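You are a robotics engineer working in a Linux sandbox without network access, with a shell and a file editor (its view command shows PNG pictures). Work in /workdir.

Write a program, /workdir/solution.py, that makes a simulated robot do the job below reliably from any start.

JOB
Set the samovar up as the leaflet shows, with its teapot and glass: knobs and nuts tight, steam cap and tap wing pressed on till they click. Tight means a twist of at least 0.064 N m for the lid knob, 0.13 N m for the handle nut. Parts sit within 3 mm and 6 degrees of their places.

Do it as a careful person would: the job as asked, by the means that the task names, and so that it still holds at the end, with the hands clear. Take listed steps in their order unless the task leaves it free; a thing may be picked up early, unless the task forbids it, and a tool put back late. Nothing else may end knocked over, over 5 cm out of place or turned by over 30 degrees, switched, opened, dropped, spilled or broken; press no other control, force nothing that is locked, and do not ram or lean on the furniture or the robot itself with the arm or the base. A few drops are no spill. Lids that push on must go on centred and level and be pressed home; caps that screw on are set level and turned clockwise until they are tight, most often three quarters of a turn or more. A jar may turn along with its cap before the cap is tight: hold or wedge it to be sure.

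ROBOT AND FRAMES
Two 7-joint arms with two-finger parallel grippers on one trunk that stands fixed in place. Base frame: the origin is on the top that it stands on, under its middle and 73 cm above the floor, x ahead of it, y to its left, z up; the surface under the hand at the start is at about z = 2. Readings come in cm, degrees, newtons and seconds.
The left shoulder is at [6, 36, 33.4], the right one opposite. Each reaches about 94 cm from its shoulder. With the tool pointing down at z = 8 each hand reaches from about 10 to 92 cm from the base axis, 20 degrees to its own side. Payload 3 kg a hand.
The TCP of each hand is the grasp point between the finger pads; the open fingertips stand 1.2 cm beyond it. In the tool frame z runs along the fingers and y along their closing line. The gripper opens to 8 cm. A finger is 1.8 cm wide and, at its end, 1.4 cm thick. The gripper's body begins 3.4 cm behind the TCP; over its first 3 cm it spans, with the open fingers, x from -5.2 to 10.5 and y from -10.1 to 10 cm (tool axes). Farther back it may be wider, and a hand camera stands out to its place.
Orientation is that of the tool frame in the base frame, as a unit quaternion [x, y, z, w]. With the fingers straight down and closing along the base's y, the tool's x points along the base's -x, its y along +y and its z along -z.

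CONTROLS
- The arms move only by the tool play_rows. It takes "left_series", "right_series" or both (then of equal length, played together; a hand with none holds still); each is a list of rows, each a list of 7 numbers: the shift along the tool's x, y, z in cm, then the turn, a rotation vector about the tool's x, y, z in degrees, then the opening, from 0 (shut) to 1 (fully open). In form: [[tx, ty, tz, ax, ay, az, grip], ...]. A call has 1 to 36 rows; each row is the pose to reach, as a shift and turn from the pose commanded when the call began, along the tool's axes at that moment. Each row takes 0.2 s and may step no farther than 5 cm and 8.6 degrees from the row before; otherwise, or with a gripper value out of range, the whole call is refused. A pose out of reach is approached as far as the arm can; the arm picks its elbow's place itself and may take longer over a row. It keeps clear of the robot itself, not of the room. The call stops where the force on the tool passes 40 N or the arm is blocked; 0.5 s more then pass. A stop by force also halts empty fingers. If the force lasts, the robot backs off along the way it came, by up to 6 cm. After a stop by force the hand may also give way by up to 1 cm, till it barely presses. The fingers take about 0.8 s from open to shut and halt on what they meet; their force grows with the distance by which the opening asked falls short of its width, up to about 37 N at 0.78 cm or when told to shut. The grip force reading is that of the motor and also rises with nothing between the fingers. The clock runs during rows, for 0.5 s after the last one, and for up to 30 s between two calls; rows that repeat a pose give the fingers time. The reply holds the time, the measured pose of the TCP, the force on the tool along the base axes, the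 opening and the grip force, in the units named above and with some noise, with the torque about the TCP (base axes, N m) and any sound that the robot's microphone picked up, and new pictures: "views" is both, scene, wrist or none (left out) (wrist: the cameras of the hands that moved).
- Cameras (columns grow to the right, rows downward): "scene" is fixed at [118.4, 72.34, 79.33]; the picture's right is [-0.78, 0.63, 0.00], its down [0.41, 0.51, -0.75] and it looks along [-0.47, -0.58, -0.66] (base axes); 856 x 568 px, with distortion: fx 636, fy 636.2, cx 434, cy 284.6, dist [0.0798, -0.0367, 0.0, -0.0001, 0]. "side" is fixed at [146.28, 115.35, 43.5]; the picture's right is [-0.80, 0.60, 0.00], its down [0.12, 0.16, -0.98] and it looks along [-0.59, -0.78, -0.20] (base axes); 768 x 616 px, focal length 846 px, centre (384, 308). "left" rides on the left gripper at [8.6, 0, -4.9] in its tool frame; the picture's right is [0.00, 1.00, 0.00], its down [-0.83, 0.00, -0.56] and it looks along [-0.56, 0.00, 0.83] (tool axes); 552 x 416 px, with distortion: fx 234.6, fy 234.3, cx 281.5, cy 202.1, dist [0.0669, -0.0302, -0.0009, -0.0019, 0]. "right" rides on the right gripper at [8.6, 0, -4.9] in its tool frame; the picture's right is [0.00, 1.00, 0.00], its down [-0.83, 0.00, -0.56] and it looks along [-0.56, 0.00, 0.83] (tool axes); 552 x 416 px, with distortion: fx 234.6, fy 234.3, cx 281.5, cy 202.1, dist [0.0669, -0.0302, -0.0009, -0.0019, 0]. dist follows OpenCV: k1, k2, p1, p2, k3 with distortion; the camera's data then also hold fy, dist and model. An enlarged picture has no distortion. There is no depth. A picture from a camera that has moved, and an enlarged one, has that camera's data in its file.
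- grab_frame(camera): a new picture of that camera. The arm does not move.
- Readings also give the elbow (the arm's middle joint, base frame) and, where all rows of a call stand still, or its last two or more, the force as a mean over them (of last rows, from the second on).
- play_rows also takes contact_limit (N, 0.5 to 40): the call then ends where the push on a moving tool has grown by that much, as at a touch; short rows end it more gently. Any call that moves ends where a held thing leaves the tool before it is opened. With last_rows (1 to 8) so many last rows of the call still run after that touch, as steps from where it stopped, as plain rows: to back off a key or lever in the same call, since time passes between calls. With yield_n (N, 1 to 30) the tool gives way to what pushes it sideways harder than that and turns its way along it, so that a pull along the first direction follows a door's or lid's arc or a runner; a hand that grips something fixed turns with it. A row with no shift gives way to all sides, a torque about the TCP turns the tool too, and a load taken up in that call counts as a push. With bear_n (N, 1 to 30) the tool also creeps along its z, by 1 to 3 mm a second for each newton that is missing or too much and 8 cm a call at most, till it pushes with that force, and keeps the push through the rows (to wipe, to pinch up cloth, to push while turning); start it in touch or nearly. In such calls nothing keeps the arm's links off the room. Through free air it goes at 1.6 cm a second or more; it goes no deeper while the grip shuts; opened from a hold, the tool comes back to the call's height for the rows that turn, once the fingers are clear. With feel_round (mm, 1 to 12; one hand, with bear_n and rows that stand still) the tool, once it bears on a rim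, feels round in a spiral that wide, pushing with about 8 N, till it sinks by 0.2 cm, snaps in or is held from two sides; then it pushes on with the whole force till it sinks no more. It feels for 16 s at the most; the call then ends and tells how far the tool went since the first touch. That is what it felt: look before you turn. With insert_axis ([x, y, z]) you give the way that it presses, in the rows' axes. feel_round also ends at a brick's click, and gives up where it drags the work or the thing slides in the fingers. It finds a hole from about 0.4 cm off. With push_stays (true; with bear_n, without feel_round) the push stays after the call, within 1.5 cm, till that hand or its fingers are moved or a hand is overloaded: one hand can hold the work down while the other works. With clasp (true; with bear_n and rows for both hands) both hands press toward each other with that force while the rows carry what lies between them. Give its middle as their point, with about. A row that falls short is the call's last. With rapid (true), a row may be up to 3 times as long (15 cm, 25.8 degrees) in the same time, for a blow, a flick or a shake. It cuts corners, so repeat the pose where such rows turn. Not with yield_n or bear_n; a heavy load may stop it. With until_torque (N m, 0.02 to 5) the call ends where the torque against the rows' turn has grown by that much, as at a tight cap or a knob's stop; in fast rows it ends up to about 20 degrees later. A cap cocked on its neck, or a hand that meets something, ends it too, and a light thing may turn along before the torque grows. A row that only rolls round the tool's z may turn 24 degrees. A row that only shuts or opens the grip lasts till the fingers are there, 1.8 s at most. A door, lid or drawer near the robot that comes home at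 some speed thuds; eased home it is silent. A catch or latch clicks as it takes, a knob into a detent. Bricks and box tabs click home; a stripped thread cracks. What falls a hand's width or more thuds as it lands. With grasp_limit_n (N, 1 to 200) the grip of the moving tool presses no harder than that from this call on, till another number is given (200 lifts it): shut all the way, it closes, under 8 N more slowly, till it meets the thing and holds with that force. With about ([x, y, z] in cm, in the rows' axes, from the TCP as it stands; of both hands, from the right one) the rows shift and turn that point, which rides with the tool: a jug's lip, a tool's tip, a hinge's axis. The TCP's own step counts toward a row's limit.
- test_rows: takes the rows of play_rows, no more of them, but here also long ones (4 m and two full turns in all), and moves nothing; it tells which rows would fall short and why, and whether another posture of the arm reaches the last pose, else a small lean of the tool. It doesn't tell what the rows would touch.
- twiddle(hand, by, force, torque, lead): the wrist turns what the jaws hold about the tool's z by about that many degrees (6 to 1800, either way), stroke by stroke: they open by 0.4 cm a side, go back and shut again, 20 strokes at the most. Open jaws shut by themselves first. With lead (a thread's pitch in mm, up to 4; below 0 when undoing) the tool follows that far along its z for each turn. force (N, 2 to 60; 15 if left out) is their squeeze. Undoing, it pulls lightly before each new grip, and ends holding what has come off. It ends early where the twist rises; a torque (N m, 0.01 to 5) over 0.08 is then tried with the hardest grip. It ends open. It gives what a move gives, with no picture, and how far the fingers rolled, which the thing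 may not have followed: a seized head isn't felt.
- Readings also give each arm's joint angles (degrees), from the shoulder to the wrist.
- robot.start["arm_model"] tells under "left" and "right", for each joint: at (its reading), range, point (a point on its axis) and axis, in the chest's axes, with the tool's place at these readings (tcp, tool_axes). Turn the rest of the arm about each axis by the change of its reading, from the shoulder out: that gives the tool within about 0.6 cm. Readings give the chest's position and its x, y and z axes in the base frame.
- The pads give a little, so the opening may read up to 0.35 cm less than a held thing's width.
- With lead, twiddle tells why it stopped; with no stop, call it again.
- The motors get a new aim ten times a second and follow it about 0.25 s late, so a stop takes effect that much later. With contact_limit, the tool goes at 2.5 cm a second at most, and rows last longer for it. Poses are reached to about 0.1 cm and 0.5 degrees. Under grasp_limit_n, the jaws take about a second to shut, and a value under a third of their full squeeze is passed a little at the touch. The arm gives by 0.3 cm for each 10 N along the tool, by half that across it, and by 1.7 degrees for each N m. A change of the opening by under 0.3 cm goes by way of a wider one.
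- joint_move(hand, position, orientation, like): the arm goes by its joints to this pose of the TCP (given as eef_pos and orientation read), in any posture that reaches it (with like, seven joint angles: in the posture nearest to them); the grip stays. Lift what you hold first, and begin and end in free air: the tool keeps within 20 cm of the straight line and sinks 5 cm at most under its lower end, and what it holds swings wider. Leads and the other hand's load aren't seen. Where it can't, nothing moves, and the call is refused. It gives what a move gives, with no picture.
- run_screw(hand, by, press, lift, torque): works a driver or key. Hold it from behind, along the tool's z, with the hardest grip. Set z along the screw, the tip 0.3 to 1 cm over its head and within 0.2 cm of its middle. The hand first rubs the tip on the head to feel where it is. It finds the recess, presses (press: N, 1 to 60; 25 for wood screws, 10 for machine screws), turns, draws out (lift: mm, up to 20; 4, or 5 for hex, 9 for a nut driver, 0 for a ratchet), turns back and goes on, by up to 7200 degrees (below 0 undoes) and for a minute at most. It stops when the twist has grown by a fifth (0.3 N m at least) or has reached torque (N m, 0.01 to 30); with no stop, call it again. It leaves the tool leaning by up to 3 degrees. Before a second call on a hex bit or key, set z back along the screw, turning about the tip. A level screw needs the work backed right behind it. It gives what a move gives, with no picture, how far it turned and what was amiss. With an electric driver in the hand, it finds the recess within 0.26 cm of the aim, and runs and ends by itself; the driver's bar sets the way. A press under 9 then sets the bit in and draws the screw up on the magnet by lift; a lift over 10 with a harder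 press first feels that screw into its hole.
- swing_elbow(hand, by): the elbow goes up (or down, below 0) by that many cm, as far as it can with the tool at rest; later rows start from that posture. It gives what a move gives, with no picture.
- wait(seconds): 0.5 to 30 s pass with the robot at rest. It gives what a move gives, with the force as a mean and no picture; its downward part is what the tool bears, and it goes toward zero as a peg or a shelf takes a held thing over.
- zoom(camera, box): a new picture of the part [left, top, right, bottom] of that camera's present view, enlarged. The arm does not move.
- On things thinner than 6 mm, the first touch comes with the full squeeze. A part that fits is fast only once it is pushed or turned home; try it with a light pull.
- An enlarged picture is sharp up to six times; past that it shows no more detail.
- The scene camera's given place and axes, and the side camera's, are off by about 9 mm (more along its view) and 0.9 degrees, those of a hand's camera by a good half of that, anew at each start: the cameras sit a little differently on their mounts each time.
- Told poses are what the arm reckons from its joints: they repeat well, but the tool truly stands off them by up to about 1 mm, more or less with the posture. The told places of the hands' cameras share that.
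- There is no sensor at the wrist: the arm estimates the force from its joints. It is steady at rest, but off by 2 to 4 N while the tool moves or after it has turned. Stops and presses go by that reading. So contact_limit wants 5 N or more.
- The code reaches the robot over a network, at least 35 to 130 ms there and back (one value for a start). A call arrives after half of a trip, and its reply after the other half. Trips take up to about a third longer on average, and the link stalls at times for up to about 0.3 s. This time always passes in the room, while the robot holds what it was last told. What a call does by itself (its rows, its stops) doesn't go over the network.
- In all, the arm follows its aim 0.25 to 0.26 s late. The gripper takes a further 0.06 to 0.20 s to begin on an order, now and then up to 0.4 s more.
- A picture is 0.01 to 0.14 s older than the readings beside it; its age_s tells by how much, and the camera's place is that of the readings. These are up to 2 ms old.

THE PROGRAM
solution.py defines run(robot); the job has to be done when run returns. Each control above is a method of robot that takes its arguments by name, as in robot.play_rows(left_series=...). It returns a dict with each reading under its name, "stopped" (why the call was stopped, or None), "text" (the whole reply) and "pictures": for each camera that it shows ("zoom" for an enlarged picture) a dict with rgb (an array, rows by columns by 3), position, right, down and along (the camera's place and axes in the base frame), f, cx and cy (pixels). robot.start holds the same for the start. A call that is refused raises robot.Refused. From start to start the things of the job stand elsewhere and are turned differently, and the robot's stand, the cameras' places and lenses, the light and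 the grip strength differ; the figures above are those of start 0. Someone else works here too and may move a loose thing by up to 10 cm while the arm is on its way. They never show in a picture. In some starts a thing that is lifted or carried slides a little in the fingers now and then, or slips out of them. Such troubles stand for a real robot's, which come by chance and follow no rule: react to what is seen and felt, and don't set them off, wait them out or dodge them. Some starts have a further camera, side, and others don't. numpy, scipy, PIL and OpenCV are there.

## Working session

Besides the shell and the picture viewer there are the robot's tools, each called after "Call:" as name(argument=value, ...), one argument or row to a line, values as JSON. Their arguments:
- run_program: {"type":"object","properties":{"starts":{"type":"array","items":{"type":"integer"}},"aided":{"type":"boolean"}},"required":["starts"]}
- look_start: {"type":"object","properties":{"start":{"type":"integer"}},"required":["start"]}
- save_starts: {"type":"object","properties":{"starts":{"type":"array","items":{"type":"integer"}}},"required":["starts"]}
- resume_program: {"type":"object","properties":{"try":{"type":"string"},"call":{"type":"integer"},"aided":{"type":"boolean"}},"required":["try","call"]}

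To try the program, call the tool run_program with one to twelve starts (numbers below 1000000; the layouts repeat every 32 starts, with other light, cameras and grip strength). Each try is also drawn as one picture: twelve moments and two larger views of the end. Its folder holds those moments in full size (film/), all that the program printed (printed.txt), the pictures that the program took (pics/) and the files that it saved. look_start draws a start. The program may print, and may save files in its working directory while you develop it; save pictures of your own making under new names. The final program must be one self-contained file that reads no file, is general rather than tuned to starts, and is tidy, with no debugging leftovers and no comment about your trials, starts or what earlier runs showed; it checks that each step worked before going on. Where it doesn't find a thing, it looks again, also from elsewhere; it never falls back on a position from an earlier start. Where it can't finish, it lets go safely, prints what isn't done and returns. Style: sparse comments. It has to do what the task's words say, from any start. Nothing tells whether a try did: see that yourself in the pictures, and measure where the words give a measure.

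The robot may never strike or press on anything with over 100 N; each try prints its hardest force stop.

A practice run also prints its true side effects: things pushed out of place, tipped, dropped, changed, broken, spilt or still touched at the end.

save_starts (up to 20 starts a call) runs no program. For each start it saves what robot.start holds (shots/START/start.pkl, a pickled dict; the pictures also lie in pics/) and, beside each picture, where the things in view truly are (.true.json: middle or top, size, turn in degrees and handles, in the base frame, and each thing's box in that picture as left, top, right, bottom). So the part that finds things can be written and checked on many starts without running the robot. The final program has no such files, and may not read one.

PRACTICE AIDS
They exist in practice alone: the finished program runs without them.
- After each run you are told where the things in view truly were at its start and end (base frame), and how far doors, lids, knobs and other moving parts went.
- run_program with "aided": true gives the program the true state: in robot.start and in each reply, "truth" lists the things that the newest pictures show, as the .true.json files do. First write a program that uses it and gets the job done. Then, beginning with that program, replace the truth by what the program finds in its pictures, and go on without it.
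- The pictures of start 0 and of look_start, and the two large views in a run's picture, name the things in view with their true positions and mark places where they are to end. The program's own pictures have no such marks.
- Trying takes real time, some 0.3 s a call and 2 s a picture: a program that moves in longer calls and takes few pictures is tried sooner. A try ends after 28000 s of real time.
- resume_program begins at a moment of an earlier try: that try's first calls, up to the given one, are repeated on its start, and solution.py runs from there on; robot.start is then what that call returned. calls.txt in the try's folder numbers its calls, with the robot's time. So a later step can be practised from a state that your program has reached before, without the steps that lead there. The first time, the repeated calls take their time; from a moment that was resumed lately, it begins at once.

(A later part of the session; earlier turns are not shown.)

```bash
cd /workdir; ls; wc -l src/*; ls dev; ls -d runs/* 2>/dev/null | tail -5
```

```text
dev
pics
runs
shots
solution.py
src
start0
v
  100 src/a_head.py
  180 src/b_shapes.py
   94 src/c_parts.py
   83 src/d_kin.py
  154 src/e_vision.py
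  173 src/f_arm.py
  176 src/g_scene.py
  225 src/h_plan.py
  230 src/i_find.py
  148 src/j_cell.py
  352 src/k_job.py
 1915 total
__pycache__
b0.pkl
base0.py
build.py
bundle.py
d1.py
d2.py
d3.py
d4.py
d5.py
d6.py
dbg.py
ed.py
exp1.py
f1.py
frozen
he0.pkl
hooks.py
jv.py
lg
lv.py
m1.py
m10.py
m11.py
m12.py
m13.py
m2.py
m3.py
m4.py
m5.py
m6.py
m7.py
m8.py
m9.py
mats.pkl
mock.py
mont.py
o1
o2
p1.py
p2.py
prof.py
q1.py
q2.py
q3.py
r1.py
scene0.pkl
scene10.pkl
scene12.pkl
scene13.pkl
scene14.pkl
scene15.pkl
scene16.pkl
scene18.pkl
scene2.pkl
scene21.pkl
scene22.pkl
scene23.pkl
scene24.pkl
scene25.pkl
scene27.pkl
scene29.pkl
scene3.pkl
scene30.pkl
scene4.pkl
scene7.pkl
scene8.pkl
scene9.pkl
show.py
sol.py
state_a.pkl
state_b.pkl
state_c.pkl
state_d.pkl
state_e.pkl
state_f.pkl
t1.py
t2.py
truth.py
tune.py
runs/025_start8
runs/026_start12
runs/026_start14
runs/026_start25
runs/026_start30
```

```bash
cd /workdir; cat src/a_head.py src/b_* src/c_*
```

```text
"""Assembles the samovar, its teapot and its glass in the order of the leaflet. Units: cm, degrees, newtons."""
import collections
import contextlib
import functools
import itertools

import cv2
import numpy as np
from scipy.spatial import ConvexHull, cKDTree
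from scipy.spatial.transform import Rotation

HANDS = ("right", "left")
UP = np.array([0.0, 0.0, 1.0])
DOWN = np.diag([-1.0, 1.0, -1.0])


# ---------------------------------------------------------------- geometry

def unit(v):
    v = np.asarray(v, float)
    return v / np.maximum(np.linalg.norm(v, axis=-1, keepdims=True), 1e-9)


def dot(a, b):
    return (a * b).sum(-1)


def norm(v):
    return np.linalg.norm(v, axis=-1)


def wrap(degrees):
    return (degrees + 180) % 360 - 180


def rot(axis, degrees):
    axis = np.eye(3)["xyz".index(axis)] if isinstance(axis, str) else unit(axis)
    K, a = np.cross(np.eye(3), axis), np.radians(degrees)[..., None, None]
    return np.eye(3) + np.sin(a) * K + (1 - np.cos(a)) * (K @ K)


def rotvec(R):
    return np.degrees(Rotation.from_matrix(R).as_rotvec())


def pose(R=None, p=(0, 0, 0)):
    R = np.eye(3) if R is None else R
    T = np.zeros(np.broadcast_shapes(R.shape[:-2], np.shape(p)[:-1]) + (4, 4))
    T[..., :3, :3], T[..., :3, 3], T[..., 3, 3] = R, p, 1
    return T


def shifted(T, d):
    return pose(T[..., :3, :3], T[..., :3, 3] + d)


def inv(T):
    return np.linalg.inv(T)


def apply(T, P):
    return np.asarray(P, float) @ T[:3, :3].T + T[:3, 3]


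def angle(a, b):
    return np.degrees(np.arccos(np.clip(dot(unit(a), unit(b)), -1, 1)))


def tilt(T):
    return angle(T[:3, 2], UP)


def heading(v):
    return np.degrees(np.arctan2(v[1], v[0]))


def level(degrees):
    a = np.radians(degrees)
    return np.stack([np.cos(a), np.sin(a), np.zeros_like(a)], -1)


def align(a, b):
    """The least rotation that takes direction a to direction b."""
    axis = np.cross(a, b)
    return rot(axis if norm(axis) > 1e-9 else np.cross(a, [0.6, 0.8, 0.01]), angle(a, b))


def along_line(points, step):
    """Evenly spread points on a polyline, with its direction at each."""
    points = np.asarray(points, float)
    legs = np.diff(points, axis=0)
    ends = np.cumsum(norm(legs))
    count = max(1, round(ends[-1] / step))
    s = (np.arange(count) + 0.5) * ends[-1] / count
    i = np.searchsorted(ends, s)
    return points[i + 1] - unit(legs)[i] * (ends[i] - s)[:, None], unit(legs)[i]


def grid(*axes):
    return np.stack(np.meshgrid(*axes, indexing="ij"), -1).reshape(-1, len(axes)).astype(float)
# ---------------------------------------------------------------- solids

class Outline:
    """A filled polygon, shrunk a little so that points on its border count as outside."""

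    def __init__(self, polygon):
        self.origin = polygon.min(0) - 0.1
        self.cell = 0.02
        size = np.ceil((polygon.max(0) + 0.1 - self.origin) / self.cell).astype(int)
        mask = np.zeros(size[::-1], np.uint8)
        cv2.fillPoly(mask, [np.round((polygon - self.origin) / self.cell).astype(np.int32)], 1)
        self.mask = cv2.erode(mask, np.ones((3, 3), np.uint8)) > 0

    def holds(self, a, b):
        i = np.clip((b - self.origin[1]) / self.cell + 0.5, 0, self.mask.shape[0] - 1).astype(int)
        j = np.clip((a - self.origin[0]) / self.cell + 0.5, 0, self.mask.shape[1] - 1).astype(int)
        return self.mask[i, j]


class Lathe:
    """A counter-clockwise (radius, height) profile turned about an upright axis."""

    def __init__(self, profile, at=(0, 0, 0)):
        self.profile, self.at = np.array(profile, float), np.array(at, float)
        self.legs = np.roll(self.profile, -1, 0) - self.profile
        self.normals = unit(self.legs[:, ::-1] * [1, -1])
        self.sharp = angle(self.normals, np.roll(self.normals, 1, 0)) > 30
        self.outline = Outline(self.profile - np.outer(self.profile[:, 0] == 0, [0.1, 0]))

    def holds(self, P):
        P = P - self.at
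        return self.outline.holds(np.hypot(P[:, 0], P[:, 1]), P[:, 2])

    def circles(self, profile, step):
        counts = np.maximum(2 * np.pi * profile[:, 0] / step, 5).round().astype(int)
        i = np.repeat(np.arange(len(profile)), counts)
        radial = level(np.concatenate([(np.arange(n) + 0.5) * 360 / n for n in counts]))
        return i, radial, radial * profile[i, :1] + UP * profile[i, 1:] + self.at

    def surface(self, step):
        rings = np.vstack([along_line([*self.profile, self.profile[0]], step)[0], self.profile[self.sharp]])
        return self.circles(rings, step)[2]

    def edges(self, eye, step):
        i, radial, P = self.circles(self.profile, step)
        towards = np.c_[dot(eye - P, radial), (eye - P)[:, 2]]
        front, behind = dot(towards, self.normals[i]) > 0, dot(towards, self.normals[i - 1]) > 0
        keep = ((front != behind) | (front & self.sharp[i])) & (self.profile[i, 0] > 0)
        found = [(P[keep], np.cross(UP, radial[keep]))]
        e = eye - self.at
        for (r, z), (dr, dz), (nr, nz) in zip(self.profile, self.legs, self.normals):
            over, under = nr * r - nz * (e[2] - z), nr * norm(e[:2])
            if abs(over) < abs(under) and 2 * r + dr > 0:
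                for side in (1, -1):
                    d = level(heading(e) + side * np.degrees(np.arccos(over / under)))
                    found.append(along_line(self.at + [d * r + UP * z, d * (r + dr) + UP * (z + dz)], step))
        return found


class Pipe:
    """A round bar along a path of (x, z, radius) in the plane y = 0."""

    def __init__(self, path):
        path = np.array(path, float)
        self.path = np.c_[path[:, 0], np.zeros(len(path)), path[:, 1:]]
        self.beads = along_line(self.path, 0.15)[0]
        self.tree = cKDTree(self.beads[:, :3])

    def holds(self, P):
        d, i = self.tree.query(P)
        return d < self.beads[i, 3] - 0.03

    def surface(self, step):
        beads, D = along_line(self.path, step)
        across = unit(np.cross(D[:, :3], [0, 1, 0]))
        return np.vstack([beads[:, :3] + beads[:, 3:] * (c * across + [0, s, 0]) for c, s, _ in level(np.arange(0, 360, 45.0))])

    def edges(self, eye, step):
        beads, D = along_line(self.path, step)
        side = unit(np.cross(D[:, :3], eye - beads[:, :3])) * beads[:, 3:]
        return [(beads[:, :3] + side, D[:, :3]), (beads[:, :3] - side, D[:, :3])]


class Slab:
    """A polygon drawn out from low to high along the last of three axes."""

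    def __init__(self, polygon, low, high, axes="xyz"):
        self.polygon, self.low, self.high = np.array(polygon, float), low, high
        self.axes = np.eye(3)[["xyz".index(a) for a in axes]]
        self.outline = Outline(self.polygon)
        legs = np.roll(self.polygon, -1, 0) - self.polygon
        self.corners = self.polygon[angle(legs, np.roll(legs, 1, 0)) > 50]

    def holds(self, P):
        P = P @ self.axes.T
        return self.outline.holds(P[:, 0], P[:, 1]) & (P[:, 2] > self.low + 0.02) & (P[:, 2] < self.high - 0.02)

    def loop(self, height, step):
        return along_line(np.array([(*p, height) for p in [*self.polygon, self.polygon[0]]]) @ self.axes, step)

    def surface(self, step):
        (a0, b0), (a1, b1) = self.polygon.min(0), self.polygon.max(0)
        faces = grid(np.arange(a0, a1, step), np.arange(b0, b1, step), [self.low, self.high])
        heights = np.linspace(self.low, self.high, 2 + int((self.high - self.low) / step))
        return np.vstack([faces[self.outline.holds(faces[:, 0], faces[:, 1])] @ self.axes, *[self.loop(h, step)[0] for h in heights]])

    def edges(self, eye, step):
        posts = [along_line(np.array([(*p, self.low), (*p, self.high)]) @ self.axes, step) for p in self.corners]
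        return [self.loop(self.low, step), self.loop(self.high, step), *posts]


class Shape:
    """A rigid thing made of solids. Its origin is the middle of its foot and z is its axis."""

    def __init__(self, *solids, clear=False, step=0.35):
        self.solids, self.clear = solids, clear
        self.core = tuple(s for s in solids if isinstance(s, Lathe) and not s.at.any())
        self.trim = tuple(s for s in solids if s not in self.core)
        clouds = [s.surface(step) for s in solids]
        self.boxes = [(c.min(0) - 0.15, c.max(0) + 0.15) for c in clouds]
        self.hulls = [ConvexHull(c) for c in clouds]
        self.cloud = np.vstack(clouds)
        self.low, self.high = self.cloud.min(0), self.cloud.max(0)
        self.height = self.high[2]
        self.middle = UP * self.height / 2
        self.foot = self.cloud[self.cloud[:, 2] < 0.05, 0].max()
        self.radius = norm(self.cloud - self.middle).max()
        self.flip = pose(rot("x", 180), 2 * self.middle)

    def holds(self, P):
        inside = np.zeros(len(P), bool)
        for solid, (low, high) in zip(self.solids, self.boxes):
            near = np.flatnonzero(((P > low) & (P < high)).all(1))
            inside[near] |= solid.holds(P[near])
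        return inside

    def wraps(self, P):
        """Which of the points lie in a solid or its hollow."""
        return np.any([(P @ hull.equations[:, :3].T + hull.equations[:, 3] < 0).all(1) for hull in self.hulls], 0)

    def hides(self, P, eye):
        """Which of the points this shape hides from the eye."""
        rays = unit(eye - P) + 1e-9
        t0, t1 = (self.low - 0.1 - P) / rays, (self.high + 0.1 - P) / rays
        near = np.maximum(np.minimum(t0, t1).max(1), 0)
        far = np.minimum(np.maximum(t0, t1).min(1), norm(eye - P))
        counts = np.maximum((far - near) / 0.13, 0).astype(int)
        i = np.repeat(np.arange(len(P)), counts)
        t = near[i] + 0.13 * (np.arange(len(i)) - (np.cumsum(counts) - counts)[i] + 0.5)
        return np.bincount(i, self.holds(P[i] + rays[i] * t[:, None]), len(P)) > 0

    def edges(self, eye, step, solids=None):
        """Points on the outline and creases that the eye sees, and the direction of the edge at each."""
        P, D = map(np.vstack, zip(*[e for s in solids or self.solids for e in s.edges(eye, step)]))
        seen = np.ones(len(P), bool) if self.clear else ~self.hides(P, eye)
        return P[seen], D[seen]


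class Deck(Shape):
    """A shape whose first solid is a flat sheet that other things can stand on."""

    def __init__(self, *solids):
        super().__init__(*solids, step=0.6)
        self.sheet = solids[0]
        self.cloud = self.cloud[~self.covers(self.cloud, -0.1) | (self.cloud[:, 2] > self.sheet.high + 0.01)]

    def covers(self, P, margin=0.0):
        low, high = self.sheet.polygon.min(0) - margin, self.sheet.polygon.max(0) + margin
        x, y = P[..., 0], P[..., 1]
        return (x > low[0]) & (x < high[0]) & (y > low[1]) & (y < high[1]) & (margin > 0 or self.sheet.outline.holds(x, y))


def turned(*profile, at=(0, 0, 0)):
    return Lathe([(0, profile[0][1]), *profile, (0, profile[-1][1])], at)


def oblong(x0, x1, y0, y1, corner=0.0):
    centres = [(x1 - corner, y1 - corner), (x0 + corner, y1 - corner), (x0 + corner, y0 + corner), (x1 - corner, y0 + corner)]
    arc = np.linspace(0, 90, 7 if corner else 1)
    return [c + corner * level(90 * k + a)[:2] for k, c in enumerate(centres) for a in arc]
# ---------------------------------------------------------------- the samovar's parts

# The body's x runs along the tap, the lid's towards its vent, the teapot's and the holder's towards the handle.
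ROD, TAP, RING, VENT, STUD = 10.2, 10.0, (14.0, 5.82), 4.4, 4.6

SHAPES = {
    "peg mat": Deck(
        Slab(oblong(-16, 16, -10.5, 10.5), 0, 0.8),
        turned((1.5, 0.8), (1.5, 2), at=(2.6, -5.9, 0)),
        *[turned((0.2, 0.8), (0.2, 1.6), at=(6.8, y, 0)) for y in (1.2, 7)]),
    "cup mat": Deck(
        Slab(oblong(-16, 16, -10.5, 10.5), 0, 0.8),
        Lathe([(0.65, 0.8), (1, 0.8), (1, 3), (0.65, 3)], (5.1, -7.3, 0))),
    "body": Deck(
        Slab(oblong(-8, 18, -9.5, 9.5, 3), 0, 0.6),
        Slab(oblong(-4.5, 4.5, -4.5, 4.5), 0.6, 1.8),
        turned((3.9, 1.8), (3.9, 2), (2.55, 3.1), (2.35, 4.3), (3, 5.3), (4.8, 6.4), (6.1, 8), (6.8, 10), (7, 12), (6.9, 14),
               (6.5, 15.2), (5.9, 16.1), (5.9, 16.5), (5.5, 16.5), (5.5, 16.1), (6.4, 14), (6.6, 12), (6.3, 10), (5.6, 8.2),
               (4.4, 7), (3.4, 6.6), (2.57, 6.6), (2.57, 5.8)),
        Lathe([(1.97, 5.8), (2.57, 5.8), (2.57, 8.8), (2.37, 8.8), (1.97, 8.4)]),
        Lathe([(2.22, 0.6), (2.72, 0.6), (2.72, 1.27), (2.42, 1.27), (2.22, 1.07)], (*RING, 0)),
        turned((0.8, 6.7), (1.15, 7), (1.15, 9.8), (0.82, 9.8), (0.65, 9.62), (0.65, 7.4), at=(TAP, 0, 0)),
        Pipe([(6.2, 8.5, 0.65), (9, 8.5, 0.65)]),
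        Pipe([(11, 8.5, 0.55), (11.9, 8.5, 0.55), (12.6, 8.3, 0.55), (13.05, 7.8, 0.55), (13.2, 7.1, 0.55), (13.2, 6, 0.55)]),
        Slab(oblong(-0.7, 0.7, 6.9, 11.1), 11.25, 11.75),
        Slab(oblong(-0.7, 0.7, -11.1, -6.9), 11.25, 11.75),
        *[turned((0.28, 11.75), (0.28, 16.7), (0.2, 16.8), at=(0, y, 0)) for y in (ROD, -ROD)]),
    "tube": Shape(Lathe([(1.65, 0), (1.9, 0), (1.9, 15), (1.65, 15)]), step=0.5),
    "lid": Shape(
        Lathe([(2.2, 0.8), (4.9, 0.8), (4.9, 0), (5.25, 0.3), (5.25, 0.8), (6, 0.8), (6, 1.2), (2.4, 1.2), (2.4, 2.8), (2, 2.8), (2, 1)]),
        turned((0.4, 1.2), (0.4, 1.77), (0.25, 1.9), at=(VENT, 0, 0)),
        *[turned((0.25, 1.2), (0.25, 1.94), (0.14, 2.04), at=(0, y, 0)) for y in (STUD, -STUD)],
        step=0.5),
    "cap": Shape(turned((0.42, 0.7), (0.42, 0.12), (0.54, 0), (0.85, 0), (0.85, 1.2), (0.55, 1.5))),
    "knob": Shape(turned((0.3, 0.8), (0.3, 0.12), (0.42, 0), (0.7, 0), (0.7, 0.85), (0.95, 1.1), (0.95, 2.1), (0.65, 2.4))),
    "grip": Shape(Lathe([(0.48, 0), (0.9, 0), (1.17, 1.6), (1.17, 2.4), (0.9, 4), (0.48, 4)])),
    "nut": Shape(turned((0.35, 1.1), (0.35, 0.12), (0.47, 0), (0.93, 0), (0.93, 1.4), (0.55, 1.8))),
    "spindle": Shape(turned((0.42, 0), (0.6, 0.18), (0.6, 2.1), (0.95, 2.1), (0.95, 3.3), (0.35, 3.3), (0.35, 4), (0.25, 4.1))),
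    "wing": Shape(
        turned((0.4, 0.8), (0.4, 0), (0.95, 0), (0.95, 1.2)),
        Slab([(0.65, 1.2), (1.55, 2.55), (1, 3.55), (0, 4.05), (-1, 3.55), (-1.55, 2.55), (-0.65, 1.2)], -0.25, 0.25, "yzx")),
    "crown": Shape(Lathe([(2, 0), (2.43, 0), (2.43, 1.65), (2.85, 2.9), (2.9, 3.8), (2.55, 3.8), (2.35, 3.6), (2.35, 2.9),
                          (2.05, 1.6), (1.5, 1.6), (1.5, 1.4), (2, 1.4)])),
    "teapot": Shape(
        turned((2.25, 0), (2.25, 0.6), (3.2, 0.9), (4, 2.6), (3.9, 3.7), (2.6, 6.1), (2.6, 7), (2.2, 7), (2.2, 6.1), (3.5, 3.6),
               (3.5, 2.6), (2.9, 1.3), (2.4, 1)),
        Pipe([(3.1, 5.2, 0.4), (5, 5.5, 0.4), (5.9, 5.05, 0.4), (6.2, 4.1, 0.4), (6.05, 2.9, 0.4), (5.4, 2.35, 0.4), (3.6, 2, 0.4)]),
        Pipe([(-3.7, 2.8, 0.8), (-5, 3.45, 0.65), (-5.5, 4.3, 0.55), (-6.15, 6, 0.42)]),
        step=0.5),
    "strainer": Shape(turned((1.85, 0), (2.07, 0.2), (2.07, 4.05), (2.6, 4.05), (2.6, 4.4), (1.97, 4.4), (1.82, 4.25), (1.82, 0.3))),
    "potlid": Shape(turned((1.5, 0), (1.7, 0.2), (1.7, 0.6), (2.5, 0.6), (2.5, 0.9), (1.7, 1.35), (0.55, 1.7), (0.7, 1.9),
                           (0.7, 2.8), (0.4, 3.1))),
    "holder": Shape(
        turned((2.1, 0), (2.1, 3.2), (1.85, 3.08), (1.85, 0.52)),
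        Pipe([(2.1, 2.75, 0.2), (3.4, 3.3, 0.2), (3.85, 3, 0.2), (3.95, 2.3, 0.2), (3.73, 1.6, 0.2), (3.3, 1.3, 0.2), (2.1, 1.02, 0.2)])),
    "glass": Shape(turned((1.75, 0), (1.78, 2), (1.58, 3.6), (1.62, 4.4), (2.2, 7.2)), clear=True),
}
PAIRS = ("grip", "knob", "nut")
REVERSIBLE = ("tube", "grip")

# The leaflet's steps: the part, its mate, its seat in the mate's frame, how far above the seat it meets the mate,
# the radius and height of the mouth or post that it meets, and the ways it may face in the body's frame.
Step = collections.namedtuple("Step", "name mate seat entry mouth facings", defaults=[range(0, 360, 10)])
STEPS = [
    Step("tube", "body", (0, 0, 5.8), 3.0, (2.3, 3.0)),
    Step("lid", "tube", (0, 0, 9.95), 4.3, (1.9, 5.1), (0,)),
    Step("cap", "lid", (VENT, 0, 1.2), 0.7, (0.5, 0.7)),
    *[Step("knob", "lid", (0, y, 1.2), 0.85, (0.5, 0.85)) for y in (-STUD, STUD)],
    *[Step("grip", "body", (0, y, 11.8), 5.0, (0.5, 5.0)) for y in (-ROD, ROD)],
    *[Step("nut", "body", (0, y, 15.8), 1.0, (0.9, 1.0)) for y in (-ROD, ROD)],
    Step("spindle", "body", (TAP, 0, 7.7), 2.1, (1.0, 2.1)),
    Step("wing", "spindle", (0, 0, 3.38), 0.8, (0.9, 0.8), (0, 180)),
    Step("crown", "tube", (0, 0, 13.6), 1.4, (1.9, 1.4)),
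    Step("teapot", "crown", (0, 0, 3.2), 0.6, (2.7, 0.6), (90,)),
    Step("strainer", "teapot", (0, 0, 3.0), 4.0, (2.4, 4.0)),
    Step("potlid", "strainer", (0, 0, 3.75), 0.65, (2.3, 0.65)),
    Step("holder", "body", (*RING, 0.6), 0.7, (2.6, 0.7), (90,)),
    Step("glass", "holder", (0, 0, 0.52), 2.7, (2.0, 2.7)),
]
# How far above its seat a fastener comes to rest before it is turned or pressed.
PERCH = collections.defaultdict(float, cap=0.15, wing=0.2, knob=0.28, nut=0.66)
# A thread's pitch, its length in degrees, and the twist that it is tightened to.
THREADS = {"knob": (0.08, 1080, 0.1), "nut": (0.1, 2160, 0.15)}
CLICKING = ("cap", "wing")
# The fingers reach below the strainer's brim, so it is let go this far above its seat.
LET_GO = collections.defaultdict(float, strainer=0.5)

# One finger in the tool's axes, with the face of its pad at y = 0.
FINGERTIP = [(-0.58, 0.87), (0.9, 0.87), (1.02, 0.78), (1.02, -0.78), (0.9, -0.87), (-0.58, -0.87)]
FINGER = Shape(
    Slab(FINGERTIP, 0, 0.925, "zxy"),
    Slab(FINGERTIP, 0.925, 1.42, "zxy"),
    Slab([(0.78, -0.64), (1.51, -0.64), (2.563, -2.25), (2.563, -4.4), (1.774, -4.4), (1.774, -2.26)], -0.96, 0.96, "yzx"),
    Slab([(1.3, -2.28), (1.774, -2.28), (1.774, -4.4), (1.18, -4.4), (1.18, -2.4)], -0.96, 0.96, "yzx"))
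```

```bash
cd /workdir; cat src/d_* src/e_* src/f_*
```

```text
# ---------------------------------------------------------------- arm kinematics

class Chain:
    """One arm's kinematics. The left arm is the right arm's mirror image."""
    UPPER, FORE, CRANK, WRIST, TOOL = 31.6, 38.4, 8.25, 8.8, 20.7
    # Spheres that fill the arm: link, centre in the link's frame, radius.
    SPHERES = np.array([
        (0, 0, 0, 13, 5.7), (0, 0, 0, 19, 5.7), (0, 1.5, 1, 24, 5.7), (0, 5.2, 4, 27.6, 5.7), (1, 0, 6.5, 0, 5.7), (1, 0, 0, 0, 5.7),
        (1, 0, -6.5, 0, 5.7), (1, -5, -2.5, 5, 5.7), (1, -8.25, 0, 11, 5.7), (1, -8.25, 0, 17, 5.7), (2, 0, 4, -15, 5),
        (2, 0, 3, -8, 4.5), (2, 0, 8, -7, 4.8), (2, 0, 8, 0, 5.4), (3, 0, 0, 0, 5.6), (3, -8.8, 0, -4, 4.8), (3, -8.8, 0, 2, 4.8),
        (3, -8.8, 0, 6, 4.8)])

    def __init__(self, hand, start):
        model = start["arm_model"][hand]
        self.limits = np.array(model["range"], float)
        self.shoulder = np.array(start["chest position"]) + model["point"][0]
        self.sign = np.array([1.0] * 7 if hand == "right" else [-1, 1, -1, 1, -1, 1, -1])

    def frames(self, q):
        """Poses of the upper arm, the elbow, the forearm, the wrist and the tool."""
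        R = [rot(axis, turn) for axis, turn in zip("zyzyzyz", np.moveaxis(q * self.sign, -1, 0))]
        links = [pose(R[0] @ R[1] @ R[2], self.shoulder)]
        for turn, offset in zip(R[3:], ([self.CRANK, 0, self.UPPER], [-self.CRANK, 0, self.FORE], 0 * UP, [-self.WRIST, 0, self.TOOL])):
            links.append(links[-1] @ pose(turn, offset))
        return np.stack(links, -3)

    def tool(self, q):
        return self.frames(q)[..., -1, :, :]

    def spheres(self, q):
        links = self.frames(q)[..., self.SPHERES[:, 0].astype(int), :3, :]
        return dot(links[..., :3], self.SPHERES[:, None, 1:4] * [1, self.sign[0], 1]) + links[..., 3], self.SPHERES[:, 4]

    def follow(self, q, tools):
        """The postures that the arm takes by itself along a path, each the nearest to the one before."""
        path = []
        for tool in np.repeat(tools, 2, 0):
            misses = inv(tool) @ self.tool(q + np.eye(8, 7, -1))
            misses = np.c_[misses[:, :3, 3], rotvec(misses[:, :3, :3]) / 3]
            J = misses[1:] - misses[0]
            q = np.clip(q - J @ np.linalg.solve(J.T @ J + 0.001 * np.eye(6), misses[0]), *self.limits.T)
            path.append(q)
        return np.array(path[1::2])

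    def postures(self, T, step):
        """Elbow-up joint angles for poses T at each step of the last joint, and how awkward each is."""
        rolls = np.arange(*self.limits[6], step)
        R6 = T[:, None, :3, :3] @ rot("z", -rolls * self.sign[6])
        tool, pitch = R6[..., 2], R6[..., 1]
        line = T[:, None, :3, 3] - self.TOOL * tool + self.WRIST * R6[..., 0] - self.shoulder
        d, u = norm(line), unit(line)
        a, b = np.hypot(self.UPPER, self.CRANK), np.hypot(self.FORE, self.CRANK)
        at_wrist = np.arccos(np.clip((b * b + d * d - a * a) / (2 * b * d), -1, 1)) + np.arctan(self.CRANK / self.FORE)
        at_root = np.arccos(np.clip((a * a + d * d - b * b) / (2 * a * d), -1, 1)) + np.arctan(self.CRANK / self.UPPER)
        n = pitch - dot(u, pitch)[..., None] * u
        c = dot(u, pitch) / np.tan(at_wrist) / np.maximum(norm(n), 1e-6)
        m = np.cross(u, unit(n))
        m *= np.where(m[..., 2:] < 0, -1, 1)
        w = np.clip(c, -1, 1)[..., None] * unit(n) + np.sqrt(np.clip(1 - c * c, 0, 1))[..., None] * m
        fore = np.cos(at_wrist)[..., None] * u - np.sin(at_wrist)[..., None] * w
        upper = np.cos(at_root)[..., None] * u + np.sin(at_root)[..., None] * w
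        hinge = np.cross(w, u)
        lean = np.where(dot(upper[..., :2], u[..., :2]) < 0, -1, 1)
        swing = np.arctan2(lean * upper[..., 1], lean * upper[..., 0])

        def between(v0, v1, about):
            return np.arctan2(dot(np.cross(v0, v1), about), dot(v0, v1))

        q = np.degrees(np.stack([swing, lean * np.arccos(np.clip(upper[..., 2], -1, 1)),
                                 between(level(np.degrees(swing) + 90), hinge, upper), at_wrist + at_root,
                                 between(hinge, pitch, fore), between(fore, tool, pitch), 0 * d], -1)) * self.sign
        q[..., 6] = rolls
        room = np.minimum(q - self.limits[:, 0], self.limits[:, 1] - q).min(-1)
        cost = (hinge[..., 2] / 0.5) ** 2 + (q[..., 2] / 120) ** 2 + (q[..., 4] / 90) ** 2 + np.maximum(1 - room / 20, 0)
        cost += np.maximum(1.4 + d - a - b, 0) ** 2
        return q, np.where((d < a + b - 0.15) & (np.abs(c) <= 1) & (room > 4), cost, np.inf)

    def solve(self, T):
        """The most natural posture for each pose, and its cost (infinite where out of reach)."""
        single = T.ndim == 2
        q, cost = self.postures(T.reshape(-1, 4, 4), 0.5 if single else 3.0)
        best = (np.arange(len(q)), cost.argmin(1))
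        return (q[best][0], cost[best][0]) if single else (q[best], cost[best])
# ---------------------------------------------------------------- pictures and edge fitting

class View:
    """An undistorted picture with its camera's pose."""

    def __init__(self, picture, camera=None):
        rgb, self.f = picture["rgb"], picture["f"]
        self.centre = np.array([picture["cx"], picture["cy"]]) - 0.5
        if "dist" in picture:
            K = np.array([[self.f, 0, self.centre[0]], [0, self.f, self.centre[1]], [0, 0, 1]])
            rgb = cv2.undistort(rgb, K + np.diag([0, picture["fy"] - self.f, 0]), np.array(picture["dist"], float), None, K)
        self.rgb, self.size = rgb, np.array(rgb.shape[1::-1])
        self.camera = told_camera(picture) if camera is None else camera
        self.fingers = []

    @property
    def eye(self):
        return self.camera[:3, 3]

    def project(self, P):
        Q = (P - self.eye) @ self.camera[:3, :3]
        return Q[..., :2] * (self.f / np.maximum(Q[..., 2:], 0.1)) + self.centre

    def shows(self, uv, margin=3):
        return ((uv >= margin) & (uv <= self.size - 1 - margin)).all(-1)

    def scale(self, point):
        return self.f / max((point - self.eye) @ self.camera[:3, 2], 3.0)

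    def colours(self, P):
        """Logarithmic colour at each point; NaN outside the picture."""
        uv = self.project(P)
        u, v = np.moveaxis(np.clip(uv + 0.5, 0, self.size - 1).astype(int), -1, 0)
        return np.where(self.shows(uv, 0)[..., None], np.log(self.rgb[v, u].astype(np.float32) + 4), np.float32("nan"))

    def profiles(self, uv, normals, reach):
        """Strength of edges that run across each normal, at each pixel along it."""
        low, high = np.maximum(uv.min(0) - reach - 4, 0).astype(int), (uv.max(0) + reach + 6).astype(int)
        at = (uv[:, None] - low + normals[:, None] * np.arange(-reach, reach + 1)[:, None]).astype(np.float32)
        slopes = gradients(self.rgb[low[1]:high[1], low[0]:high[0]])
        gx, gy = (cv2.remap(g, at[..., 0], at[..., 1], cv2.INTER_LINEAR) for g in slopes)
        nx, ny = normals[:, 0, None, None], normals[:, 1, None, None]
        return np.maximum(norm(gx * nx + gy * ny) - 1.3 * norm(gy * nx - gx * ny), 0)


def gradients(rgb):
    tone = cv2.GaussianBlur(np.log(rgb.astype(np.float32) + 25), (0, 0), 0.8)
    return cv2.Scharr(tone, -1, 1, 0, scale=1 / 32), cv2.Scharr(tone, -1, 0, 1, scale=1 / 32)


def told_camera(picture):
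    axes = np.c_[picture["right"], picture["down"], picture["along"]]
    return pose(Rotation.from_matrix(axes).as_matrix(), picture["position"])


def sight(view, shape, T, others=(), spacing=5):
    """The edges of a shape at T that the view shows past the other things, in the base frame."""
    step = max(spacing / view.scale(apply(T, shape.middle)), shape.radius / 90)
    P, D = shape.edges(apply(inv(T), view.eye), step)
    P, D = apply(T, P), D @ T[:3, :3].T
    seen = view.shows(view.project(P))
    for other, place in [*others, *view.fingers]:
        if not other.clear and seen.any():
            back = inv(place)
            seen[seen] = ~other.hides(apply(back, P[seen]), apply(back, view.eye))
    return P[seen], D[seen]


class Match:
    """The picture's edges near a model's edges, and how a small motion about the pivot shifts the model's."""

    def __init__(self, view, P, D, pivot, reach):
        self.scale = view.scale(P.mean(0))
        self.reach = int(np.clip(reach * self.scale, 4, 90)) + 2
        uv = view.project(P)
        normals = unit(view.project(P + 0.01 * D) - uv)[:, ::-1] * [1, -1]
        pull = np.stack([dot(view.project(P + 0.01 * e) - uv, normals) for e in np.eye(3)], 1) * 100
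        self.J = np.c_[pull, np.radians(np.cross(P - pivot, pull))]
        g = view.profiles(uv, normals, self.reach)
        before, here, after = g[:, :-2], g[:, 1:-1], g[:, 2:]
        self.ridge = np.where((here >= before) & (here > after), np.maximum(here - 0.004, 0) / (here + 0.035), 0)
        rows, best = np.arange(len(g))[:, None], np.argsort(-self.ridge, 1)[:, :6]
        fine = (after - before) / np.maximum(2 * (2 * here - before - after), 1e-6)
        self.offsets = best + 1 - self.reach + np.clip(fine[rows, best], -0.5, 0.5)
        self.strength = self.ridge[rows, best]

    def votes(self, motions, blur):
        width = max(blur * self.scale, 1.0)
        s = np.arange(-self.reach, self.reach + 1)
        field = (self.strength[..., None] ** 2 * np.exp(-0.5 * ((s - self.offsets[..., None]) / width) ** 2)).max(1)
        some = np.arange(0, len(field), 1 + len(field) // 300)
        at = np.clip(self.J[some] @ motions.T + self.reach + 0.5, 0, 2 * self.reach).astype(int)
        return field[some[:, None], at].mean(0) * len(field)

    def equations(self, motion, blur):
        width = max(blur * self.scale, 0.9)
        residual = self.offsets - (self.J @ motion)[:, None]
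        w = self.strength ** 2 * np.exp(-0.5 * (residual / width) ** 2)
        w /= (w.sum(1, keepdims=True) + 0.25) * width ** 2
        return self.J.T @ (self.J * w.sum(1)[:, None]), self.J.T @ (w * self.offsets).sum(1)

    def support(self, motion):
        residual = self.offsets - (self.J @ motion)[:, None]
        return (self.strength * np.exp(-0.5 * (residual / max(0.035 * self.scale, 1.0)) ** 2)).max(1)


def freedom(shift, turn=0.0, axes=np.eye(3)):
    """Likely motions as columns: so far along and so many degrees about each of the axes."""
    sizes = np.r_[np.broadcast_to(shift, 3), np.broadcast_to(turn, 3)]
    return (np.kron(np.eye(2), axes) * sizes)[:, sizes > 0]


def fit(members, T, views, free, reach, others=(), rounds=3):
    """Moves a rigid group of (shape, pose within the group) onto the views' edges. Gives the pose and its support."""
    support = 0.0
    pivot = apply(T @ members[0][1], members[0][0].middle)
    gone = np.zeros(free.shape[1])
    for turn in range(rounds):
        placed = [(shape, T @ place) for shape, place in members]
        matches = []
        for view in views:
            P, D = map(np.vstack, zip(*[sight(view, *m, [*others, *(o for o in placed if o is not m)]) for m in placed]))
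            if len(P) > 10:
                matches.append(Match(view, P, D, pivot, reach))
        if not matches:
            return T, 0.0
        x, blur = np.zeros(free.shape[1]), reach / 2
        if turn == 0:
            tries = np.random.default_rng(0).normal(size=(2500, len(x))) * np.linspace(0, 1, 2500)[:, None] ** 0.3
            blur = reach / 6
            x = tries[np.argmax(sum(m.votes(tries @ free.T, blur) for m in matches) * (1 - 0.004 * dot(tries, tries)))]
        for width in np.geomspace(min(blur, 0.1), 0.022, 14):
            A, b = map(sum, zip(*[m.equations(free @ x, width) for m in matches]))
            x = np.linalg.solve(free.T @ A @ free / 20 + np.eye(len(x)), free.T @ b / 20 - gone)
        gone += x
        motion = free @ x
        support = np.concatenate([m.support(motion) for m in matches]).mean()
        R = Rotation.from_rotvec(motion[3:], degrees=True).as_matrix()
        T = pose(R, pivot + motion[:3] - R @ pivot) @ T
        pivot = pivot + motion[:3]
        reach = max(reach / 3, 0.12)
    return T, support


def best_of(fits):
    return max(fits, key=lambda found: found[1])


def alone(shape):
    return [(shape, np.eye(4))]


def fingers(tool, gap):
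    return [(FINGER, tool @ pose(rot("z", a)) @ pose(p=(0, gap / 2, 0))) for a in (0, 180)]
# ---------------------------------------------------------------- one arm with its hand and camera

class Trouble(Exception):
    """A step did not work out."""


class Moved(Trouble):
    """The samovar no longer stands where it was measured."""


class Arm:
    def __init__(self, robot, hand):
        self.robot, self.hand, self.readings = robot, hand, dict(robot.start)
        self.chain = Chain(hand, robot.start)
        self.side = 1 if hand == "left" else -1
        self.lens = robot.start["pictures"][hand]
        self.mount = inv(self.tool) @ told_camera(self.lens)
        self.opening = self.gap
        self.load, self.hold = None, None

    def read(self, name):
        return np.array(self.readings[f"{self.hand}_{name}"], float)

    @property
    def tool(self):
        return pose(Rotation.from_quat(self.read("orientation")).as_matrix(), self.read("eef_pos"))

    @property
    def gap(self):
        return float(self.read("finger_gap"))

    @property
    def joints(self):
        return self.read("joint angles")

    @property
    def force(self):
        return self.read("wrist_force")

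    def call(self, control, **arguments):
        try:
            reply = getattr(self.robot, control)(**arguments)
        except self.robot.Refused as refusal:
            raise Trouble(f"{control} was refused: {refusal}")
        self.readings.update(reply)
        if self.load and self.load.name in CLICKING and any(sound in str(reply.get("heard")) for sound in ("snap", "click")):
            self.load.fast = True
        dbg_call(self, control, arguments, reply)  #DBG
        return reply

    def play(self, poses, **options):
        """Goes through the poses, a row each."""
        origin = self.tool
        for first in range(0, len(poses), 36):
            chunk = np.array(poses[first:first + 36])
            steps = inv(origin) @ chunk
            rows = np.c_[steps[:, :3, 3], rotvec(steps[:, :3, :3]), np.full(len(chunk), np.clip(self.opening / 8, 0, 1))]
            reply = self.call("play_rows", **{f"{self.hand}_series": rows.round(4).tolist()}, **options)
            origin = chunk[-1]
            if self.load and self.opening == 0 and (self.gap < 0.1 or "left the tool" in str(reply["stopped"])):
                self.lose(chunk[max(self.nearest(chunk) - 4, 0)])
            if reply["stopped"]:
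                break
        return reply

    def nearest(self, poses):
        return np.abs(poses - self.tool).sum((1, 2)).argmin()

    def lose(self, tool):
        """Notes that the load has most likely fallen from this pose."""
        thing, self.load = self.load, None
        thing.T, thing.credit = tool @ self.hold, 0.0
        thing.T[2, 3] = MAT
        raise Trouble(f"the {thing.name} slipped out of the fingers")

    def move(self, *goals, step=3.0, **options):
        rows = paced([self.tool, *goals], step)
        return self.play([*rows, rows[-1]], **options)

    def reach(self, *goals, step=3.0):
        """Moves through free air, and makes sure of arriving."""
        trail = np.array([self.tool, *paced([self.tool, *goals], 1.5)])
        for path in (goals, goals[-1:]):
            stop = self.move(*path, step=step)["stopped"]
            if stop:
                break
            miss = inv(goals[-1]) @ self.tool
            if norm(miss[:3, 3]) < 0.4 and norm(rotvec(miss[:3, :3])) < 1.5:
                return
            note("short", vec(miss), self.read("joint angles"))  #DBG
        self.move(*trail[self.nearest(trail)::-1][:8], step=1.5)
        raise Trouble(f"the {self.hand} arm was held up")

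    def take_posture(self, tool, q):
        """Swings the elbow round to these joint angles, in steps so small that the hand stays put."""
        for like in np.linspace(self.joints, q, 2 + int(np.abs(q - self.joints).max() / 22))[1:]:
            self.call("joint_move", hand=self.hand, position=tool[:3, 3].tolist(), like=like.tolist(),
                      orientation=Rotation.from_matrix(tool[:3, :3]).as_quat().tolist())

    def jaws(self, opening, squeeze=200):
        self.opening = opening
        return self.play([self.tool], grasp_limit_n=squeeze)

    def stroke(self, turn, goal):
        """Turns what stands between the jaws, opens them and rolls back to the goal."""
        step = inv(self.tool) @ goal
        legs = [(0, turn, 0)] * bool(turn) + [(turn, heading(step[:3, 0]), self.opening / 8)]
        rows = np.array([(0, 0, 0, 0, 0, roll, grip) for a, b, grip in legs for roll in (*np.linspace(a, b, 2 + int(abs(b - a) / 23.5)), b)])
        rows[-1, :6] = *step[:3, 3], *rotvec(step[:3, :3])
        self.call("play_rows", **{f"{self.hand}_series": rows.round(4).tolist()})

    def frames(self, tool, points):
        """Which of the points the camera has in its picture, above the fingers."""
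        x, y, z = apply(inv(tool @ self.mount), points).T
        return (np.abs(x) < 1.05 * z) & (y > -0.8 * z) & (y < 0.3 * z)

    def picture(self, points, margin):
        """An enlarged picture that frames the points."""
        lens, size = self.lens, np.array(self.lens["rgb"].shape[1::-1], float)
        points = (np.reshape(points, (-1, 1, 3)) + margin * np.r_[np.eye(3), -np.eye(3)]).reshape(-1, 3)
        rays = apply(inv(self.tool @ self.mount), points)
        rays = np.clip(rays[:, :2] / np.maximum(rays[:, 2:], 0.1), -1.2, 1.2)
        bulge = np.polyval([*lens["dist"][1::-1], 1], dot(rays, rays))
        uv = np.clip(rays * bulge[:, None] * lens["f"] + [lens["cx"], lens["cy"]], 0, size)
        half = size / 2 * np.clip(((np.ptp(uv, axis=0) + 8) / size).max(), 1 / 6, 1)
        middle = np.clip((uv.min(0) + uv.max(0)) / 2, half, size - half)
        if half[0] > 0.45 * size[0]:
            return self.call("grab_frame", camera=self.hand)["pictures"][self.hand]
        return self.call("zoom", camera=self.hand, box=np.r_[middle - half, middle + half].round(2).tolist())["pictures"]["zoom"]

    def view(self, points, margin=0.5):
        view = View(self.picture(points, margin), self.tool @ self.mount)
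        view.arm, view.tool, view.fingers = self, self.tool, fingers(self.tool, self.gap)
        view.fingers += [(self.load.shape, self.tool @ self.hold)] if self.load else []
        dbg_view(view)  #DBG
        return view

    def calibrate(self):
        """Finds how the camera sits on its mount from how it sees the fingers."""
        support = 0.0
        for opening, spread in ((8.0, 1.1), (8.0, 0.3), (3.0, 0.0)):
            if abs(self.gap - opening) > 0.1:
                self.jaws(opening)
            pair = fingers(np.eye(4), self.gap)
            clouds = [apply(self.tool @ place, FINGER.cloud) for _, place in pair]
            pictures = [self.picture(clouds, 9)] if spread > 1 else [self.picture(cloud, 0.2 + spread) for cloud in clouds]
            views = [View(picture, self.mount) for picture in pictures]
            starts = pose(p=np.unique(spread * grid(*[[-1, 0, 1]] * 3), axis=0))
            seen, _ = best_of(fit(pair, T, views, freedom(0.1 + spread / 3), 0.2 + spread * 0.7, rounds=2) for T in starts)
            seen, support = fit(pair, seen, views, freedom(0.15, 0.5), 0.3)
            self.mount = inv(seen) @ self.mount
        return support > 0.42


def between(a, b, t):
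    turn = Rotation.from_rotvec(np.multiply.outer(t, rotvec(a[:3, :3].T @ b[:3, :3])), degrees=True)
    return pose(a[:3, :3] @ turn.as_matrix(), a[:3, 3] + np.multiply.outer(t, b[:3, 3] - a[:3, 3]))


def paced(poses, step, turn=8.2):
    """Rows along a chain of poses that start and end gently."""
    poses = np.array(poses)
    legs = inv(poses[:-1]) @ poses[1:]
    lengths = np.maximum(norm(legs[:, :3, 3]) / step, norm(rotvec(legs[:, :3, :3])) / turn) + 1e-6
    ends = np.cumsum(lengths)
    weights = np.r_[0.5, np.ones(int(ends[-1])), 0.5]
    marks = np.cumsum(weights) / weights.sum() * ends[-1]
    legs = np.minimum(np.searchsorted(ends, marks), len(ends) - 1)
    return [between(poses[i], poses[i + 1], 1 - (ends[i] - s) / lengths[i]) for i, s in zip(legs, marks)]


def backed(tool, distance):
    return tool @ pose(p=(0, 0, -distance))
```

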